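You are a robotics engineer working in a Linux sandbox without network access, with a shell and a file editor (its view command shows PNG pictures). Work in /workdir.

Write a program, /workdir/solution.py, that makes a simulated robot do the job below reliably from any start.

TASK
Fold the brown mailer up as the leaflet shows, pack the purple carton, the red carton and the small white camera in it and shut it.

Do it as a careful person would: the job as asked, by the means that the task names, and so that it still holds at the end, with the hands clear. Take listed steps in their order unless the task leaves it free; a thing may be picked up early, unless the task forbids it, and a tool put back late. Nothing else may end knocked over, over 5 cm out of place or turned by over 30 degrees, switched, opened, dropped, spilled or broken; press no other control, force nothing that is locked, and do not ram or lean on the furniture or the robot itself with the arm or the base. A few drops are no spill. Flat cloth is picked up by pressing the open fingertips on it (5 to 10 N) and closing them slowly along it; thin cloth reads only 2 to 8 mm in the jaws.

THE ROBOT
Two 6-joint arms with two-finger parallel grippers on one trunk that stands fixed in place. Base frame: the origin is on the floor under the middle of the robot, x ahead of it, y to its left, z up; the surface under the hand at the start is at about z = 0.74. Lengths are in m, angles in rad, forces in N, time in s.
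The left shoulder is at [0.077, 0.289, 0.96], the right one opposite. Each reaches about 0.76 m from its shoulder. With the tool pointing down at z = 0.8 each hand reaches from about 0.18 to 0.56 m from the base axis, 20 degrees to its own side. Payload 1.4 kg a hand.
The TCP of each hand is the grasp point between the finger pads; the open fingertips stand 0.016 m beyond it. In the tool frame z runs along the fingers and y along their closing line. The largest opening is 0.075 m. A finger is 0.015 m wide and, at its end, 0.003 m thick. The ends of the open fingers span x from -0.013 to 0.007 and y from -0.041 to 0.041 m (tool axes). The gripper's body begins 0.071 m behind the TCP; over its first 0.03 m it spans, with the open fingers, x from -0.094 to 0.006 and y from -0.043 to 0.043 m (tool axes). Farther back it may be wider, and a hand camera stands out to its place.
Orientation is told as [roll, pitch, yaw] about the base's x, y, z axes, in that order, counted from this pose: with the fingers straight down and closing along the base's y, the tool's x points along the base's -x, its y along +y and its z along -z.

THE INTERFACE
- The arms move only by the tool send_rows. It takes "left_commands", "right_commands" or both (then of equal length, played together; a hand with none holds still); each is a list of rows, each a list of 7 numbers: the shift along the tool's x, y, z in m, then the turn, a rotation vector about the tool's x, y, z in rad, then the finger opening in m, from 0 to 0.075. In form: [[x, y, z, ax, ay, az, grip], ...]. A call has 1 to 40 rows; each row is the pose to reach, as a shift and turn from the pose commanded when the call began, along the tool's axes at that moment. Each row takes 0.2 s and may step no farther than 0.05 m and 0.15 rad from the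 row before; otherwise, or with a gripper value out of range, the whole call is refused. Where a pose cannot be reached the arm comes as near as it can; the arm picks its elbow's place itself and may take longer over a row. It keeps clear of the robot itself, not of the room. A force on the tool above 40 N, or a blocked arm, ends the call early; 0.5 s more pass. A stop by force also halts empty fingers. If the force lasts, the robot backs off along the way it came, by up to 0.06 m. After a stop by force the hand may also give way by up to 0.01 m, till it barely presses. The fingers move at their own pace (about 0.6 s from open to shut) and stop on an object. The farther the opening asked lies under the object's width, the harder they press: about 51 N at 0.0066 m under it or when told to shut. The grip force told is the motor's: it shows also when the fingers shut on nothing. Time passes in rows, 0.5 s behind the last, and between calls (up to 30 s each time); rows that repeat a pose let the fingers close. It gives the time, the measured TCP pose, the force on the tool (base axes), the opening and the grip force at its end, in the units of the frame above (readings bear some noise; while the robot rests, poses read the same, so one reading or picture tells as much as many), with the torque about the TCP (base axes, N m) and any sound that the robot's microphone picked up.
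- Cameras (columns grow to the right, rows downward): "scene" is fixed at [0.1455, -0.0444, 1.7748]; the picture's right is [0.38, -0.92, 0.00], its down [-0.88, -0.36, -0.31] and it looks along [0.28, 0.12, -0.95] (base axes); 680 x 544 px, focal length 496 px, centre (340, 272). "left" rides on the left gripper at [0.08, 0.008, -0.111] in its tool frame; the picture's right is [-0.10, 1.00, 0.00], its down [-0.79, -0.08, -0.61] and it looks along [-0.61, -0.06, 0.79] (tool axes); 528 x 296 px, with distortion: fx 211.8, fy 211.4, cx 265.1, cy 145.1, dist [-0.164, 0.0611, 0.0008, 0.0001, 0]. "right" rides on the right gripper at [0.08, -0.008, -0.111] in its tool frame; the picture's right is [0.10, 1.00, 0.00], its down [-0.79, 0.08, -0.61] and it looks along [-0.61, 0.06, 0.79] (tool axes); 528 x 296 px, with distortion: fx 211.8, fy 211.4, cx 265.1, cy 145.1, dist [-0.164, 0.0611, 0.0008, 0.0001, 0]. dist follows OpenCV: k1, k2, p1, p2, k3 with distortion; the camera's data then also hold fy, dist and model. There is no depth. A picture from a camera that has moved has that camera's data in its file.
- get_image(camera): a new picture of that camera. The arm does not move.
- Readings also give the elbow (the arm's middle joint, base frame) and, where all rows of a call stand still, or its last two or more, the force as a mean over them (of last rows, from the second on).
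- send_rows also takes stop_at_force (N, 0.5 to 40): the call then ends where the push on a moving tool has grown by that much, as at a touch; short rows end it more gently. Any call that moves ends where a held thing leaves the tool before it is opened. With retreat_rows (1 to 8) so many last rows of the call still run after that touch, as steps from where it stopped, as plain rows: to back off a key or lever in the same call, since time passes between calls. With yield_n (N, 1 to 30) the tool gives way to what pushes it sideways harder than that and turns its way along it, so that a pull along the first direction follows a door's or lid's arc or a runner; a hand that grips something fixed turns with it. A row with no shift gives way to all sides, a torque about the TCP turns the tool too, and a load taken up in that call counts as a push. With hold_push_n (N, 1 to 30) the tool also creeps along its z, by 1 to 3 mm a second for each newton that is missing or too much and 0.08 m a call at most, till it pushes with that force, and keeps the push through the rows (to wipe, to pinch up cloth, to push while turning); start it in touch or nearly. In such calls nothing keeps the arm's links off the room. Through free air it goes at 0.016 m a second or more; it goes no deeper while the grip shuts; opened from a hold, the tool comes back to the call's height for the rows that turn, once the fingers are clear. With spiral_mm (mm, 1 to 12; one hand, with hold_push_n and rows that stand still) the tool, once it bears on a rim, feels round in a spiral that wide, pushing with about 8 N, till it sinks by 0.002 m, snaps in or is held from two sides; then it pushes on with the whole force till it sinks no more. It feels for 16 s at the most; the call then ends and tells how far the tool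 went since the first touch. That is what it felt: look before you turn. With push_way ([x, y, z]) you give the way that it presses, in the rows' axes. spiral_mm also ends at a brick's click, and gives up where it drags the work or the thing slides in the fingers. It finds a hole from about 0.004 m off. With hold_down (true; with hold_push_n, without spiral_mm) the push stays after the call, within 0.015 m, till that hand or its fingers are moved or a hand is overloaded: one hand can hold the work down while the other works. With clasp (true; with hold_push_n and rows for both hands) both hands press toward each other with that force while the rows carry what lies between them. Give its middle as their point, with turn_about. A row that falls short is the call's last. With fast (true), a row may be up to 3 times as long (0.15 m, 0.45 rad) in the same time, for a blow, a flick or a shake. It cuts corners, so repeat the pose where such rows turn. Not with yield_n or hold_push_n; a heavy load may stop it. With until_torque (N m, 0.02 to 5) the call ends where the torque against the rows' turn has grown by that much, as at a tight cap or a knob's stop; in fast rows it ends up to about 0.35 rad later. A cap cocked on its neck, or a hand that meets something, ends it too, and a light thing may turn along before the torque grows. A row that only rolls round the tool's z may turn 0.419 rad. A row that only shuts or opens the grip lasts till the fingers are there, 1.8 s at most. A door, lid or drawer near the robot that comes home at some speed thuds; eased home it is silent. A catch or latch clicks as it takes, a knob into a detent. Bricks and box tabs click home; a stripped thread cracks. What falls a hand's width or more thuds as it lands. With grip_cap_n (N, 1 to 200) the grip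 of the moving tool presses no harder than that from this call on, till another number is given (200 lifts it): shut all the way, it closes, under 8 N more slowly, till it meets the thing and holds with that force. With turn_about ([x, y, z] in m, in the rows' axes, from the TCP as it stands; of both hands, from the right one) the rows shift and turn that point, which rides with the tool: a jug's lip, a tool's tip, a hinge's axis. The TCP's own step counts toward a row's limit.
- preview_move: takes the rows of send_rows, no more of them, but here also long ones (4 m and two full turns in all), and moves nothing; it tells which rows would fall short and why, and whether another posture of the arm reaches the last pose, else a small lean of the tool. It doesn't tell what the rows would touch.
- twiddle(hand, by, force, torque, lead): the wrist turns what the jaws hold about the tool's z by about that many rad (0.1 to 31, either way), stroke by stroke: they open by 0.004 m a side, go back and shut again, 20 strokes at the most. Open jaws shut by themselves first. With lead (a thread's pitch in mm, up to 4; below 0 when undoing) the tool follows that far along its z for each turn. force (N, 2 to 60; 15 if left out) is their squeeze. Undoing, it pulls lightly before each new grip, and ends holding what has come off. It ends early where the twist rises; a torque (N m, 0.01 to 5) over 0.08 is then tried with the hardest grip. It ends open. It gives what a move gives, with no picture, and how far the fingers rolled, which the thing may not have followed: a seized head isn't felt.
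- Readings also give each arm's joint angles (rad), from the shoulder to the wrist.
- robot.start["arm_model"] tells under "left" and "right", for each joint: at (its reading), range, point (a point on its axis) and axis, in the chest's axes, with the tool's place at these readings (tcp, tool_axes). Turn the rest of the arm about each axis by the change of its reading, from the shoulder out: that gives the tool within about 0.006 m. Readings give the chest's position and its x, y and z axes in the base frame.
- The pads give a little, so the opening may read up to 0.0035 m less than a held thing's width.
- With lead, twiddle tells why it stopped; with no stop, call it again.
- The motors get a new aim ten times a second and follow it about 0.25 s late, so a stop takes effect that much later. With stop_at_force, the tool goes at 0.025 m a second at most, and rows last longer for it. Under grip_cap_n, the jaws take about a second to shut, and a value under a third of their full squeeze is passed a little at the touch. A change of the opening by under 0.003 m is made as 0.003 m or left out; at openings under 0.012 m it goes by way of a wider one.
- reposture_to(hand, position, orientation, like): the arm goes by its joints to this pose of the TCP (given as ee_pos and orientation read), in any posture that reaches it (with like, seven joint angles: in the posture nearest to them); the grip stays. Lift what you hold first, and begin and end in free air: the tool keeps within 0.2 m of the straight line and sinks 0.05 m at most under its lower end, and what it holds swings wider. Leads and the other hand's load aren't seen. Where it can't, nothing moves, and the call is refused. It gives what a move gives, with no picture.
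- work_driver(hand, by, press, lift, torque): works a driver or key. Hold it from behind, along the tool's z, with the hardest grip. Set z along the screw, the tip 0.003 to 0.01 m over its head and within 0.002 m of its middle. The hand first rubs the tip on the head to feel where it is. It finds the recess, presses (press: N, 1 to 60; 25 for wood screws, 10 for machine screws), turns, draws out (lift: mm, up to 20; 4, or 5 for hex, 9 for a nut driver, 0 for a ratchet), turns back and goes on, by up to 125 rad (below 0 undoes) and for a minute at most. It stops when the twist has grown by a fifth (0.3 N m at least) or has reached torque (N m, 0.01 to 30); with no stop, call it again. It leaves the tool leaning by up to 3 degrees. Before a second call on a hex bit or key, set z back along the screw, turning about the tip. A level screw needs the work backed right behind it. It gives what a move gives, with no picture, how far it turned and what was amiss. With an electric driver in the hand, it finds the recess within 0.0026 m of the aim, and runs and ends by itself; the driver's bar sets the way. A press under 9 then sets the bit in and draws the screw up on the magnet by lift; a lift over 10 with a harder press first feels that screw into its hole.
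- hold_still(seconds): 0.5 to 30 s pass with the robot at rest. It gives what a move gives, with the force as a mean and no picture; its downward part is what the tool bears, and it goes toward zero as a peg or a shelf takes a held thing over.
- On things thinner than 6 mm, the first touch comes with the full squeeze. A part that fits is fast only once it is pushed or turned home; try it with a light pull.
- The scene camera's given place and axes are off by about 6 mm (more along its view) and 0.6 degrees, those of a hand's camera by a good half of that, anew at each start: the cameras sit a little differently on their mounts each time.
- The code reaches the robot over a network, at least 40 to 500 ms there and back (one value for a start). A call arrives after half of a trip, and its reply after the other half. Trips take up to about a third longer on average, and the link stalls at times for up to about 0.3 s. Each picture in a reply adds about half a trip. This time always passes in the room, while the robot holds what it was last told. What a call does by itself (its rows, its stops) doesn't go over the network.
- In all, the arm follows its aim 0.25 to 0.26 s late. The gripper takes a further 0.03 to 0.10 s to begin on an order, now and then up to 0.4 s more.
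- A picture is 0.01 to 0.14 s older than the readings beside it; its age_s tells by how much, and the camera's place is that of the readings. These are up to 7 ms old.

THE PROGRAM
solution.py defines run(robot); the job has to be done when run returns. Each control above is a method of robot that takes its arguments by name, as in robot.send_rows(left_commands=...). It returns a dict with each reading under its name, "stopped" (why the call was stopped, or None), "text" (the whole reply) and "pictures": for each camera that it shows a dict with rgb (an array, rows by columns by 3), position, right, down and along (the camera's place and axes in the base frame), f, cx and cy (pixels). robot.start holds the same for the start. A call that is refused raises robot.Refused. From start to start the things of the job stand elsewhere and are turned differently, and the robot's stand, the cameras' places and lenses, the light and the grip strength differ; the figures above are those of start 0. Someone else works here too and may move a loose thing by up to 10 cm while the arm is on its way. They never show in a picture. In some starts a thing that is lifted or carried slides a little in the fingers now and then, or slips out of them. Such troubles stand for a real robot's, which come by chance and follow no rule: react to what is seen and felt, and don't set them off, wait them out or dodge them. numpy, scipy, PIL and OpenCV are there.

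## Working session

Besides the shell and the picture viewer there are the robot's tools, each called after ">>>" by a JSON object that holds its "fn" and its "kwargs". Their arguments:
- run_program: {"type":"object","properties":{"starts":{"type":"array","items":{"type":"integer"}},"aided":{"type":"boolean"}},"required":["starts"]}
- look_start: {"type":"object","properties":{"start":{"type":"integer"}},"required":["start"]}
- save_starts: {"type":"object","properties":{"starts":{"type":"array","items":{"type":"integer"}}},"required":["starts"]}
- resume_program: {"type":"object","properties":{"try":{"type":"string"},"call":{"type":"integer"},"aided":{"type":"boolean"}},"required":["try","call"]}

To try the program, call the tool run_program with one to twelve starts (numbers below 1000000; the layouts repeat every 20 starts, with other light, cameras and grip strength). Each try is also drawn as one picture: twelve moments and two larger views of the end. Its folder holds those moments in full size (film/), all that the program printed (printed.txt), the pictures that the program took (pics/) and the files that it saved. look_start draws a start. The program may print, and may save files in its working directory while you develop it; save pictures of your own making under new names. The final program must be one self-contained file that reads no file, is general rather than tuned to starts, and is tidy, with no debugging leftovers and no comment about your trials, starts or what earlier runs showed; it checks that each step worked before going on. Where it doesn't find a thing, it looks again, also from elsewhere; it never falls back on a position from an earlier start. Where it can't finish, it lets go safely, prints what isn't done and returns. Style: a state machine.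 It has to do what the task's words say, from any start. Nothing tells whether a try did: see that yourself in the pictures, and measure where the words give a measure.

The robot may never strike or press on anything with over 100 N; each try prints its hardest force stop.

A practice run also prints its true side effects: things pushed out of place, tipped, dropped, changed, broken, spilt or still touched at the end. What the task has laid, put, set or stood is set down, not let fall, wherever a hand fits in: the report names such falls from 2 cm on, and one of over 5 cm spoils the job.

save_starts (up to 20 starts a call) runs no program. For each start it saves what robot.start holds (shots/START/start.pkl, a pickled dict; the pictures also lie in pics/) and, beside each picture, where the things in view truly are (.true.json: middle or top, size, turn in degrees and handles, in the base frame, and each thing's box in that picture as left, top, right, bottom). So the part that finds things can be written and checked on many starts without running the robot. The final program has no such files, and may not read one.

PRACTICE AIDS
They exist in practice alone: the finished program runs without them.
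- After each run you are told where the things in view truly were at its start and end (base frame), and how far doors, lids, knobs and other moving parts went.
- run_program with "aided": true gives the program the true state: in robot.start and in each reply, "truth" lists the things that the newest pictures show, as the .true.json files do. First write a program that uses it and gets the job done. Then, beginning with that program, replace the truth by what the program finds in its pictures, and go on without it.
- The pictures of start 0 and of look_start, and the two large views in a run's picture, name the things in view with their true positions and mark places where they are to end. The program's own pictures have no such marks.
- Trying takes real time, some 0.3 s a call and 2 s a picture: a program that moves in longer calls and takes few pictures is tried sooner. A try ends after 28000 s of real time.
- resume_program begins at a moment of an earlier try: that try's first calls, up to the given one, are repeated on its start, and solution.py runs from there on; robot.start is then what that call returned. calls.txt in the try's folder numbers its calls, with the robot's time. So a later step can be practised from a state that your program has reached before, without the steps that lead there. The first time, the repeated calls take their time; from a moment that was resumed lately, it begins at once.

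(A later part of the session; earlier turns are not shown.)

```bash
cd /workdir; ls; ls src dev; wc -l src/*.py dev/*.py
```

```text
__pycache__
dev
pics
runs
shots
solution.py
src
start0
tmp
dev:
dbg.py
e1.py
e10.py
e11.py
e12.py
e13.py
e14.py
e15.py
e16.py
e17.py
e18.py
e19.py
e2.py
e20.py
e21.py
e22.py
e23.py
e24.py
e25.py
e26.py
e27.py
e28.py
e29.py
e3.py
e4.py
e5.py
e6.py
e7.py
e8.py
e9.py
fitflat.py
layouts.py
lib0.py
lib1.py
mailer.py
mk.sh
mont.py
q.sh
r1.py
r2.py
r3.py
r4.py
rep.py
st.py
vis.py

src:
a_base.py
b_arms.py
c_model.py
d_calib.py
e_cell.py
f_steps.py
   111 src/a_base.py
   142 src/b_arms.py
    57 src/c_model.py
   195 src/d_calib.py
    82 src/e_cell.py
   323 src/f_steps.py
    92 dev/dbg.py
    17 dev/e1.py
    33 dev/e10.py
    38 dev/e11.py
    17 dev/e12.py
     6 dev/e13.py
    10 dev/e14.py
    10 dev/e15.py
    22 dev/e16.py
    11 dev/e17.py
     7 dev/e18.py
    14 dev/e19.py
    13 dev/e2.py
    10 dev/e20.py
    11 dev/e21.py
    57 dev/e22.py
    21 dev/e23.py
    14 dev/e24.py
    16 dev/e25.py
    12 dev/e26.py
    46 dev/e27.py
    26 dev/e28.py
    20 dev/e29.py
    37 dev/e3.py
    43 dev/e4.py
    22 dev/e5.py
    32 dev/e6.py
     6 dev/e7.py
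    24 dev/e8.py
    27 dev/e9.py
    78 dev/fitflat.py
    16 dev/layouts.py
    28 dev/lib0.py
   118 dev/lib1.py
    33 dev/mailer.py
    28 dev/mont.py
    11 dev/r1.py
     3 dev/r2.py
     9 dev/r3.py
     8 dev/r4.py
   190 dev/rep.py
    47 dev/st.py
    18 dev/vis.py
  2211 total
```

```bash
cd /workdir; cat src/a_base.py src/b_arms.py src/c_model.py
```

```text
from typing import NamedTuple, Sequence

import cv2
import numpy as np
from scipy.ndimage import map_coordinates
from scipy.optimize import least_squares
from scipy.spatial.transform import Rotation

DEG = np.pi / 180
MM = 0.001
TABLE = 0.74
SIDES = {"left": 1, "right": -1}
DOWN = np.diag([-1.0, 1.0, -1.0])       # tool axes with the fingers straight down
JOINTS = [0, 1, 3, 4, 5, 6]             # the readings list a dummy joint at index 2


class Trouble(Exception):
    """A step did not work out."""


# ---------------------------------------------------------------- geometry

def rot(vector):
    return cv2.Rodrigues(np.asarray(vector, float))[0]


def rotvec(matrix):
    return Rotation.from_matrix(matrix).as_rotvec()


def rot_z(angle):
    return rot([0, 0, angle])


def unit(vector):
    vector = np.asarray(vector, float)
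    return vector / np.linalg.norm(vector)


def pose(position=(0, 0, 0), axes=np.eye(3)):
    matrix = np.eye(4)
    matrix[:3, :3], matrix[:3, 3] = axes, position
    return matrix


def nudge(six):
    """The pose made of a shift and a rotation vector."""
    return pose(six[:3], rot(six[3:]))


def gap(a, b):
    """Shift and turn from pose a to pose b, in a's axes."""
    return np.r_[a[:3, :3].T @ (b[:3, 3] - a[:3, 3]), rotvec(a[:3, :3].T @ b[:3, :3])]


def inverse(a):
    return pose(-a[:3, :3].T @ a[:3, 3], a[:3, :3].T)


def carry(a, points):
    return np.asarray(points, float) @ a[:3, :3].T + a[:3, 3]


def read_pose(reply, side):
    axes = Rotation.from_euler("xyz", reply[side + "_orientation"]).as_matrix() @ DOWN
    return pose(reply[side + "_ee_pos"], axes)


class Chain:
    """Kinematics of one arm."""

    def __init__(self, model, chest):
        self.at = np.array(model["at"])[JOINTS]
        self.range = np.array(model["range"])[JOINTS]
        self.points = np.array(model["point"])[JOINTS] + chest
        self.axes = np.array([unit(model["axis"][j]) for j in JOINTS])
        u, _, v = np.linalg.svd(np.array(model["tool_axes"]).T)
        self.tool = pose(np.array(model["tcp"]) + chest, u @ v)

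    def links(self, q):
        frame, frames = np.eye(4), []
        for point, axis, angle in zip(self.points, self.axes, q - self.at):
            turn = rot(axis * angle)
            frame = frame @ pose(point - turn @ point, turn)
            frames.append(frame)
        return np.array(frames)

    def forward(self, q):
        return self.links(q)[-1] @ self.tool

    def jacobian(self, q):
        frames = self.links(q)
        tool = frames[-1] @ self.tool
        axes = np.einsum("nij,nj->ni", frames[:, :3, :3], self.axes)
        points = np.einsum("nij,nj->ni", frames[:, :3, :3], self.points) + frames[:, :3, 3]
        return tool, np.vstack([np.cross(axes, tool[:3, 3] - points).T, axes.T])

    def solve(self, target, q):
        """Joint angles for a tool pose, found from q on; None if there are none."""
        q = np.array(q, float)
        for _ in range(60):
            tool, jac = self.jacobian(q)
            error = np.r_[target[:3, 3] - tool[:3, 3], tool[:3, :3] @ gap(tool, target)[3:]]
            if np.linalg.norm(error) < 1e-4:
                return q
            step = np.linalg.solve(jac.T @ jac + 1e-5 * np.eye(6), jac.T @ error)
            q += step * min(1, 0.4 / np.abs(step).max())
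        return None

    def margin(self, q):
        return np.minimum(q - self.range[:, 0], self.range[:, 1] - q).min()


# ---------------------------------------------------------------- arms

FRICTION = np.array([0.005, 0.014, 0.010, 0.008, 0.008, 0.009])     # a motor trails its command by this
PLAY = np.array([0.0026, 0.0005, 0.0007, 0.0019, 0.0024, 0.0017])   # and the joint its motor by this
STIFFNESS = np.array([80, 80, 80, 10, 10, 10]) / 1.1                # of the joints, in N m per rad


class Hand:
    """One arm, with what is known of the errors in its readings and of its friction."""

    def __init__(self, side, start):
        self.side, self.sign = side, SIDES[side]
        self.chain = Chain(start["arm_model"][side], np.array([0, 0, 0.96]))
        self.offset = np.zeros(6)       # true joint angles less their readings
        self.mount = np.zeros(6)        # error of the camera's given place
        self.heading = np.zeros(6)      # the way each joint last moved
        self.grip = 0.075
        self.push = np.zeros(6)         # the force and torque that the tool is told to exert
        self.read(start)
        self.command, self.aim = self.told, self.joints

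    def read(self, reply):
        self.told = read_pose(reply, self.side)
        self.joints = np.array(reply[self.side + "_joint angles"])[JOINTS]
        self.force = np.array(reply[self.side + "_ft_force"])
        self.width = reply[self.side + "_grip_width"]

    def restart(self):
        """The command is now where the hand stands."""
        self.command, self.aim, self.heading, self.push = self.told, self.joints, np.zeros(6), np.zeros(6)

    def bend(self, joints, heading):
        """What play, and the hand's weight on the wrist, add to the motors' angles."""
        frames = self.chain.links(joints)
        weight_at = 0.55 * carry(frames[4], self.chain.points[5]) + 0.45 * carry(frames[5] @ self.chain.tool, [-0.03, 0, -0.1])
        lever = weight_at - carry(frames[3], self.chain.points[3])
        torque = np.cross(lever, [0, 0, -15.0]) @ frames[3, :3, :3] @ self.chain.axes[3]
        return np.array([0, 0, 0, 0.011 * torque, 0, 0]) - PLAY * heading

    def true(self, joints, heading):
        return self.chain.forward(joints + self.bend(joints, heading) + self.offset)

    @property
    def pose(self):
        return self.true(self.joints, self.heading)

    @property
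    def goal(self):
        return self.true(self.aim, self.heading)

    def plan(self, targets):
        """Joint aims and commands for way points; a command leads its aim by the friction and the push."""
        heading, steps = self.heading, []
        before = self.aim + self.bend(self.aim, heading) + self.offset
        for target, opening, push in targets:
            q = self.chain.solve(target, before)
            if q is None or self.chain.margin(q - self.offset) < 0.04:
                raise Trouble(f"the {self.side} hand cannot reach {target[:3, 3].round(3)}")
            heading = np.clip(heading + (q - before) / 0.002, -1, 1)
            aim, before = q - self.offset - self.bend(q, heading), q
            torque = self.chain.jacobian(q)[1].T @ push
            steps.append((aim, heading, self.chain.forward(aim + FRICTION * heading + torque / STIFFNESS), opening, push))
        return steps


class Arms:
    """Moves the hands along true poses in the base frame."""

    def __init__(self, robot):
        self.robot = robot
        self.hands = {side: Hand(side, robot.start) for side in SIDES}
        self.reply = robot.start
        self.clicks = 0

    def take(self, reply):
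        self.reply = reply
        self.clicks += str(reply.get("heard")).count("click")
        for hand in self.hands.values():
            hand.read(reply)
        return reply

    def anchor(self, hand):
        """Make the commanded pose a known one. The hand must be in free air."""
        here = hand.told
        angles = Rotation.from_matrix(here[:3, :3] @ DOWN).as_euler("xyz")
        self.take(self.robot.reposture_to(hand=hand.side, position=here[:3, 3].tolist(), orientation=angles.tolist()))
        hand.restart()
        hand.command = here

    def move(self, paths, speed=0.2, rest=0, tries=3, **options):
        """paths: hand -> list of (pose, opening, push). Returns why the move was stopped, or None."""
        legs = max(len(path) for path in paths.values())
        last = {hand: (hand.goal, hand.grip, hand.push) for hand in paths}
        rows = {hand: [] for hand in paths}
        for leg in range(legs):
            ends = {hand: path[min(leg, len(path) - 1)] for hand, path in paths.items()}
            spans = {hand: gap(last[hand][0], ends[hand][0]) for hand in paths}
            count = max(max(np.linalg.norm(span[:3]) / (0.2 * speed), np.linalg.norm(span[3:]) / min(0.13, 1.5 * speed))
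                        for span in spans.values())
            count = max(count, *(np.linalg.norm(ends[hand][2] - last[hand][2]) / 4 for hand in paths))
            count = max(1, int(np.ceil(count - 0.02)))
            for hand, span in spans.items():
                start, opening, push = last[hand]
                rows[hand] += [(start @ nudge(span * f), opening + f * (ends[hand][1] - opening), push + f * (ends[hand][2] - push))
                               for f in np.arange(1, count + 1) / count]
            last = ends
        plans = self.within_limits({hand: hand.plan(path) for hand, path in rows.items()})
        plans = {hand: plan + plan[-1:] * rest for hand, plan in plans.items()}
        for first in range(0, len(next(iter(plans.values()))), 40):
            commands = {}
            for hand, plan in plans.items():
                part = plan[first:first + 40]
                commands[hand.side + "_commands"] = [[*gap(hand.command, step[2]).tolist(), float(np.clip(step[3], 0, 0.075))]
                                                     for step in part]
                hand.aim, hand.heading, hand.command, hand.grip, hand.push = part[-1]
            reply = self.take(self.robot.send_rows(**commands, **options))
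            stopped = reply["stopped"] or next((f"{key}: {reply[key]}" for key in reply if "out of reach" in key), None)
            if stopped:
                for hand in self.hands.values() if reply["stopped"] else plans:
                    hand.restart()
                if "left the tool" in stopped and tries > 1:       # card that gives way in the jaws is taken for a loss
                    return self.move({hand: path[-1:] for hand, path in paths.items()}, speed, rest, tries - 1, **options)
                return stopped
        return None

    def look(self, camera):
        return View(self.robot.get_image(camera=camera)["pictures"][camera], self.hands.get(camera))

    @staticmethod
    def within_limits(plans):
        """Split the rows that step farther than a row may."""
        result = {hand: [] for hand in plans}
        before = {hand: hand.command for hand in plans}
        for steps in zip(*plans.values()):
            spans = [gap(before[hand], step[2]) for hand, step in zip(plans, steps)]
            count = 1 + int(max(max(np.linalg.norm(s[:3]) / 0.049, np.linalg.norm(s[3:]) / 0.148) for s in spans))
            for hand, (aim, heading, command, *others), span in zip(plans, steps, spans):
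                result[hand] += [(aim, heading, before[hand] @ nudge(span * (i + 1) / count), *others) for i in range(count)]
                before[hand] = command
        return result


# ---------------------------------------------------------------- the mailer

CARD = 2.6      # thickness; the mailer's measures are in mm


def corner(centre, radius, first, last):
    return [(centre[0] + radius * np.cos(a), centre[1] + radius * np.sin(a)) for a in np.radians(np.linspace(first, last, 5))]


def cut_panels():
    """The flat blank: u runs towards the lid, v to the left.

    Each panel has its parent, a point and the axis of its crease, and an outline that starts with the crease.
    """
    panels = {
        "base": (None, (0, 0), (0, 0), [(-61.5, -103.5), (61.5, -103.5), (61.5, 103.5), (-61.5, 103.5)]),
        "front": ("base", (-61.5, 0), (0, 1),
                  [(-61.5, -99.7), (-61.5, 99.7), (-132, 99.7), *corner((-132, 0), 10, 90, -90), (-132, -99.7)]),
        "back": ("base", (61.5, 0), (0, -1), [(61.5, 99.7), (61.5, -99.7), (132.5, -99.7), (132.5, 99.7)]),
        "lid": ("back", (132.5, 0), (0, -1), [(132.5, 92), (132.5, -92), (252, -92), (252, 92)]),
        "tuck": ("lid", (252, 0), (0, -1),
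                 [(252, 88), (252, -88), *corner((297, -68), 20, -90, 0), *corner((297, 68), 20, 0, 90)]),
    }
    for side, sign in SIDES.items():
        for name, parent, crease, outline in [
            ("front ear", "front", 99.7, [(-130.5, 99.7), (-64.5, 99.7), (-64.5, 156), (-116, 156), (-130.5, 130)]),
            ("back ear", "back", 99.7, [(64.5, 99.7), (130.5, 99.7), (130.5, 130), (116, 156), (64.5, 156)]),
            ("outer", "base", 103.5, [(-61.5, 103.5), (61.5, 103.5), (61.5, 174.5), (-61.5, 174.5)]),
            ("top", side + " outer", 174.5, [(-58, 174.5), (58, 174.5), (58, 181.5), (-58, 181.5)]),
            ("inner", side + " top", 181.5, [(-58, 181.5), (58, 181.5), (56, 250), (-56, 250)]),
            ("wing", "lid", 92, [(134, 92), (245, 92), (225, 153), (187, 153), (168, 143), (152, 128), (140, 111)]),
        ]:
            outline = [(u, sign * v) for u, v in outline]
            if sign < 0:
                outline = outline[1::-1] + outline[:1:-1]
            panels[f"{side} {name}"] = (parent, (0, sign * crease), (sign, 0), outline)
    return {name: (parent, np.array([*point, CARD / 2]) * MM, np.array([*axis, 0.0]), np.array(outline) * MM)
            for name, (parent, point, axis, outline) in panels.items()}


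PANELS = cut_panels()


def panel_frames(base, angles):
    """For each panel, the pose that takes it from its place in the flat blank to the base frame."""
    frames = {"base": base}
    for name, (parent, point, axis, _) in PANELS.items():
        if parent:
            turn = rot(axis * angles.get(name, 0.0) * DEG)
            frames[name] = frames[parent] @ pose(point - turn @ point, turn)
    return frames


def on_table(x, y, yaw):
    return pose([x, y, TABLE], rot_z(yaw))
```

```bash
cd /workdir; cat src/d_calib.py src/e_cell.py
```

```text
# ---------------------------------------------------------------- pictures

class View:
    """A picture with the place of its camera."""

    def __init__(self, picture, hand=None):
        self.rgb, self.hand = picture["rgb"], hand
        self.focal = np.array([picture["f"], picture.get("fy", picture["f"])])
        self.centre = np.array([picture["cx"], picture["cy"]])
        self.dist = np.array(picture.get("dist", np.zeros(5)))
        u, _, v = np.linalg.svd(np.array([picture["right"], picture["down"], picture["along"]]).T)
        self.given = pose(picture["position"], u @ v)
        if hand:
            self.joints, self.width = hand.joints + hand.bend(hand.joints, hand.heading), hand.width
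            self.seat = inverse(hand.chain.forward(hand.joints)) @ self.given
        self.place = self.expected()
        logs = np.log(cv2.GaussianBlur(self.rgb.astype(np.float32), (0, 0), 0.8) + 4)
        self.light = logs.mean(axis=2)
        self.warmth = logs @ np.float32([1, -1.5, 0.5])     # higher on card than on the table, in light and shade
        self.free = ~self.own_gripper()

    def expected(self):
        if not self.hand:
            return self.given
        return self.hand.chain.forward(self.joints + self.hand.offset) @ self.seat @ nudge(self.hand.mount)

    def project(self, points, place=None):
        local = carry(inverse(self.place if place is None else place), points)
        depth = np.maximum(local[..., 2], 1e-3)
        x, y = local[..., 0] / depth, local[..., 1] / depth
        k1, k2, p1, p2, _ = self.dist
        r2 = np.minimum(x * x + y * y, 9.0)
        scale = 1 + k1 * r2 + k2 * r2 * r2
        flat = np.stack([x * scale + 2 * p1 * x * y + p2 * (r2 + 2 * x * x),
                         y * scale + p1 * (r2 + 2 * y * y) + 2 * p2 * x * y], axis=-1)
        return np.clip(flat * self.focal + self.centre, -5000, 5000)

    def shows(self, pixels):
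        """Which of these pixels are in the picture and not on the camera's own gripper."""
        seen = np.all((pixels > 6) & (pixels < np.array(self.free.shape[::-1]) - 6), axis=-1)
        seen[seen] = self.free[pixels[seen, 1].astype(int), pixels[seen, 0].astype(int)]
        return seen

    def own_gripper(self):
        """Mask of the pixels that the camera's own gripper covers."""
        mask = np.zeros(self.rgb.shape[:2], np.uint8)
        if self.hand:
            for sign in (1, -1):
                finger = np.array([(7, 0, 16), (7, 3, 16), (-8, 0, 16), (7, 0, -70), (7, 27, -60), (-94, 0, -60),
                                   (-94, 25, -60), (7, 27, -75)]) * MM
                pixels = self.project((finger + [0, self.width / 2, 0]) * [1, sign, 1], self.seat @ nudge(self.hand.mount))
                cv2.fillConvexPoly(mask, cv2.convexHull(pixels.astype(np.int32)), 1)
            mask[222:, 130:400] = 1
            mask = cv2.dilate(mask, np.ones((17, 17), np.uint8))
        return mask > 0


def blank_rim():
    """Points along the rim of the flat blank, and their outward directions."""
    outlines = [(outline / MM).astype(np.float32) for *_, outline in PANELS.values()]
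    points, normals = [], []
    for outline in outlines:
        for a, b in zip(outline, np.roll(outline, -1, axis=0)):
            count = max(1, int(np.linalg.norm(b - a) / 4))
            normal = unit([b[1] - a[1], a[0] - b[0]])
            for point in a + (b - a) * ((np.arange(count) + 0.5) / count)[:, None]:
                if all(cv2.pointPolygonTest(other, tuple(point + normal * out), False) < 0
                       for other in outlines for out in (2, 5, 8)):
                    points.append([*point, CARD])
                    normals.append([*normal, 0])
    return np.array(points) * MM, np.array(normals)


RIM, RIM_OUT = blank_rim()
STEP_KERNEL = np.r_[np.linspace(0.4, 1, 8), 0, -np.linspace(1, 0.4, 8)] / 5.6


def find_steps(image, pixels, normals, radius, highest):
    """Offset along each normal, and height, of the best downward step in an image."""
    along = np.arange(-radius - 4, radius + 4.01, 0.5)
    tangents = normals[:, ::-1] * [-1, 1]
    profile = 0
    for aside in (-2, 0, 2):
        line = (pixels + aside * tangents)[:, None] + normals[:, None] * along[:, None]
        profile = profile + map_coordinates(image, [line[..., 1], line[..., 0]], order=1, mode="nearest") / 3
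    steps = np.lib.stride_tricks.sliding_window_view(profile, len(STEP_KERNEL), axis=1) @ STEP_KERNEL
    steps[steps > highest] = 0
    along = along[8:-8]
    best = (steps * np.exp(-(along / radius) ** 2 / 2)).argmax(axis=1)
    height = steps[np.arange(len(best)), best]
    weight = np.maximum(steps - 0.7 * height[:, None], 0) * (np.abs(along - along[best][:, None]) < 2.1)
    return (weight * along).sum(axis=1) / (weight.sum(axis=1) + 1e-9), height


def search_blank(view):
    """Rough pose of the flat blank as this picture has it, and the share of its rim that shows there."""
    cell, reach = 0.004, 4
    xs, ys = np.arange(-0.1, 0.95, cell), np.arange(-0.6, 0.7, cell)
    ground = np.stack([*np.meshgrid(xs, ys, indexing="ij"), np.full((len(xs), len(ys)), TABLE)], axis=-1)
    pixels = view.project(ground).astype(np.float32)
    warmth = cv2.GaussianBlur(cv2.remap(view.warmth, pixels[..., 0], pixels[..., 1], cv2.INTER_LINEAR), (0, 0), 1)
    seen = view.shows(pixels)
    steps = []
    for angle in np.arange(16) * np.pi / 8:
        shift = np.round(np.array([np.cos(angle), np.sin(angle)]) * reach).astype(int)
        step = np.roll(warmth, shift, (0, 1)) - np.roll(warmth, -shift, (0, 1))
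        valid = np.roll(seen, shift, (0, 1)) & np.roll(seen, -shift, (0, 1))
        steps.append(np.where(valid, np.where(step < 0.17, np.clip(step / 0.06, -0.5, 1), 0) - 0.2, 0).astype(np.float32))
    rows, columns = slice(65, 175), slice(90, 230)      # where the mailer's middle may lie
    best = (-1, None)
    for yaw in np.radians(np.arange(-45, 46, 3)):
        cells = np.round(RIM[::2] @ rot_z(yaw).T / cell).astype(int)
        ways = np.round((np.arctan2(RIM_OUT[::2, 1], RIM_OUT[::2, 0]) + yaw) * 8 / np.pi).astype(int) % 16
        score = sum(steps[way][rows.start + i:rows.stop + i, columns.start + j:columns.stop + j]
                    for (i, j, _), way in zip(cells, ways)) / len(cells)
        i, j = np.unravel_index(score.argmax(), score.shape)
        if score[i, j] > best[0]:
            best = (score[i, j], on_table(xs[rows][i], ys[columns][j], yaw))
    return best[::-1]


def fit_to_blank(view, blank):
    """The camera's place in the frame of the flat blank, how sure that is, and the number of rim points that agree."""
    start = inverse(blank) @ view.place
    change = np.zeros(6)
    for radius in (14, 14, 10, 7, 5, 4, 3, 3):
        place = start @ nudge(change)
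        pixels = view.project(RIM, place)
        tangents = view.project(RIM + np.cross(RIM_OUT, [0, 0, MM]), place) - pixels
        normals = tangents[:, ::-1] * [1, -1] / (np.linalg.norm(tangents, axis=1)[:, None] + 1e-9)
        normals *= np.sign(((view.project(RIM + RIM_OUT * MM, place) - pixels) * normals).sum(axis=1))[:, None]
        seen = view.shows(pixels)
        offsets, heights = find_steps(view.warmth, pixels, normals, radius, 0.16)
        seen &= heights > 0.03
        slopes = np.stack([((view.project(RIM, start @ nudge(change + d * 1e-4)) - pixels) * normals).sum(axis=1) / 1e-4
                           for d in np.eye(6)], axis=1)
        prior = np.diag(1 / np.repeat([0.01, 0.05], 3) ** 2) * radius ** 2 / 4
        weights = seen * 1.0
        for _ in range(6):
            knowledge = slopes.T @ (weights[:, None] * slopes)
            step = np.linalg.solve(knowledge + prior, slopes.T @ (weights * offsets) - prior @ change)
            misses = offsets - slopes @ step
            weights = seen / (1 + (4 * misses / radius) ** 2)
        change += step
    spread = np.linalg.inv(knowledge / 9 + prior * 0.01)
    return start @ nudge(change), spread, int((seen & (np.abs(misses) < 1)).sum())


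FINGERTIP = np.array([6, 0.7, 16]) * MM       # the corner that stands highest in the hand's picture


def find_fingertips(views):
    """Pixels of the two fingertips, which stay dark in all of a hand's pictures."""
    view = views[0]
    bright = np.max([cv2.GaussianBlur(v.rgb[..., 0].astype(np.float32), (0, 0), 0.6) for v in views], axis=0)
    found = []
    for sign in (1, -1):
        point = (FINGERTIP + [0, view.width / 2, 0]) * [1, sign, 1]
        left, top = np.round(view.project(point, view.seat)).astype(int) - 20
        patch = cv2.resize(bright[top:top + 52, left:left + 40], None, fx=4, fy=4, interpolation=cv2.INTER_CUBIC)
        dark = np.percentile(patch[-40:], 15)
        rows = np.percentile(patch[:80], 30)
        _, labels = cv2.connectedComponents((patch < 0.55 * dark + 0.45 * rows).astype(np.uint8))
        counts = np.bincount(labels[-8:].ravel(), minlength=2)
        ys, xs = np.nonzero(labels == 1 + counts[1:].argmax())
        if len(ys) > 500 and ys.min() > 4:
            apex = np.array([xs[ys < ys.min() + 6].mean(), ys.min()])
            found.append((point, (apex + 0.5) / 4 - 0.5 + [left, top]))
    return found


def calibrate(hands, sightings, blank):
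    """Fit joint offsets, camera mounts and the blank's pose to the sightings of the blank. Returns that pose."""
    tips = {hand: find_fingertips([view for view, *_ in sightings if view.hand is hand]) for hand in hands}
    seats = {view.hand: view for view, *_ in sightings}
    weights = [np.linalg.inv(np.linalg.cholesky(spread + np.diag(np.repeat([0.001, 0.002], 3) ** 2)))
               for _, _, spread in sightings]
    usual = np.r_[[0.1, 0.1, 0.3], np.tile(np.repeat([0.03, 0.03, 0.003, 0.006], 3), len(hands))]

    def apply(values):
        for hand, part in zip(hands, values[3:].reshape(-1, 12)):
            hand.offset, hand.mount = part[:6], part[6:]
        return blank @ nudge([values[0], values[1], 0, 0, 0, values[2]])

    def misses(scaled):
        base = apply(scaled * usual)
        result = [scaled]
        result += [weight @ gap(view.expected(), base @ place) for (view, place, _), weight in zip(sightings, weights)]
        result += [(pixel - seats[hand].project(point, seats[hand].seat @ nudge(hand.mount))) / 0.7
                   for hand in hands for point, pixel in tips[hand]]
        return np.concatenate(result)

    return apply(least_squares(misses, np.zeros(len(usual)), loss="soft_l1", f_scale=2, ftol=1e-4).x * usual)


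# ---------------------------------------------------------------- the work place

def tool_axes(sign, ahead, inward, yaw):
    """Fingers turned by yaw about the vertical, then tilted to point ahead and inward; mirrored if sign is -1."""
    return rot(np.array([-sign * inward, -ahead, 0]) * DEG) @ rot_z(sign * yaw * DEG) @ DOWN


class Way(NamedTuple):
    """A way point, told for the left side in mm, degrees and N."""

    tip: Sequence                   # the middle between the fingertips, or the end of one finger's pad
    angles: Sequence                # ahead, inward, yaw
    opening: float = 0
    finger: int = 0                 # 1 or -1: which finger the tip is
    push: Sequence = (0, 0, 0)
    grip: float = None              # the opening asked for, where the jaws are to squeeze
    bear: Sequence = (0, 0, 0)      # where the push is to act, from the tip

    def up(self, height):
        return self._replace(tip=np.add(self.tip, (0, 0, height)))

    def within(self, frame, sign):
        """Tool pose, opening and wrench in the base frame."""
        axes = tool_axes(sign, *self.angles)
        lever = axes @ [0, sign * self.finger * self.opening / 2, 16] * MM
        point, force, bear = np.array([self.tip, self.push, self.bear], float) * [1, sign, 1]
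        wrench = np.array([force, np.cross(lever + bear * MM, force)]) @ frame[:3, :3].T
        return frame @ pose(point * MM - lever, axes), (self.opening if self.grip is None else self.grip) * MM, wrench.ravel()


def stance(frame, sign, *way):
    return Way(*way).within(frame, sign)


ROOM = on_table(0, 0, 0)
SURVEY = [((20, 130, 150), (0, 0, 0)), ((100, 140, 50), (0, 20, -70)), ((100, 140, 50), (0, 42, -70)),
          ((40, 120, 70), (11, 4, 45)), ((-10, 110, 90), (13, 15, -20))]


class Cell:
    """The robot, the mailer and what is known of them."""

    def __init__(self, robot):
        self.arms = Arms(robot)
        self.left, self.right = self.arms.hands["left"], self.arms.hands["right"]
        self.both = (self.left, self.right)
        self.box = None
        self.angles = {}

    def survey(self):
        """Find the flat blank and calibrate the hands on it."""
        for hand in self.both:
            self.arms.anchor(hand)
        self.arms.move({hand: [stance(ROOM, hand.sign, (330, 130, 200), (0, 0, 0), 75)] for hand in self.both})
        sightings, frame = [], None
        for tip, angles in [(None, None)] + SURVEY:
            if tip:
                self.arms.move({hand: [stance(frame, hand.sign, tip, angles, 75)] for hand in self.both})
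            views = [self.arms.look(hand.side) for hand in self.both]
            for view in views:
                guess = self.box if self.box is not None else search_blank(view)[0]
                place, spread, count = fit_to_blank(view, guess)
                if count > 90:
                    sightings.append((view, place, spread))
            if self.box is None:
                self.box = search_blank(views[0])[0]
            self.box = calibrate(self.both, sightings, self.box)
            if frame is None:
                frame = on_table(0.33, np.clip(self.box[1, 3], -0.03, 0.08), 0)
        self.sightings = sightings

    def go(self, ways, speed=0.2, frame=None, **options):
        """Move hands along way points: tuples of stance()'s arguments, each told for the hand's own side."""
        frame = self.box if frame is None else frame
        frames = frame if isinstance(frame, dict) else dict.fromkeys(ways, frame)
        paths = {hand: [stance(frames[hand], hand.sign, *point) for point in points] for hand, points in ways.items()}
        return self.arms.move(paths, speed, **options)

    def note(self, tag):
        pass
```

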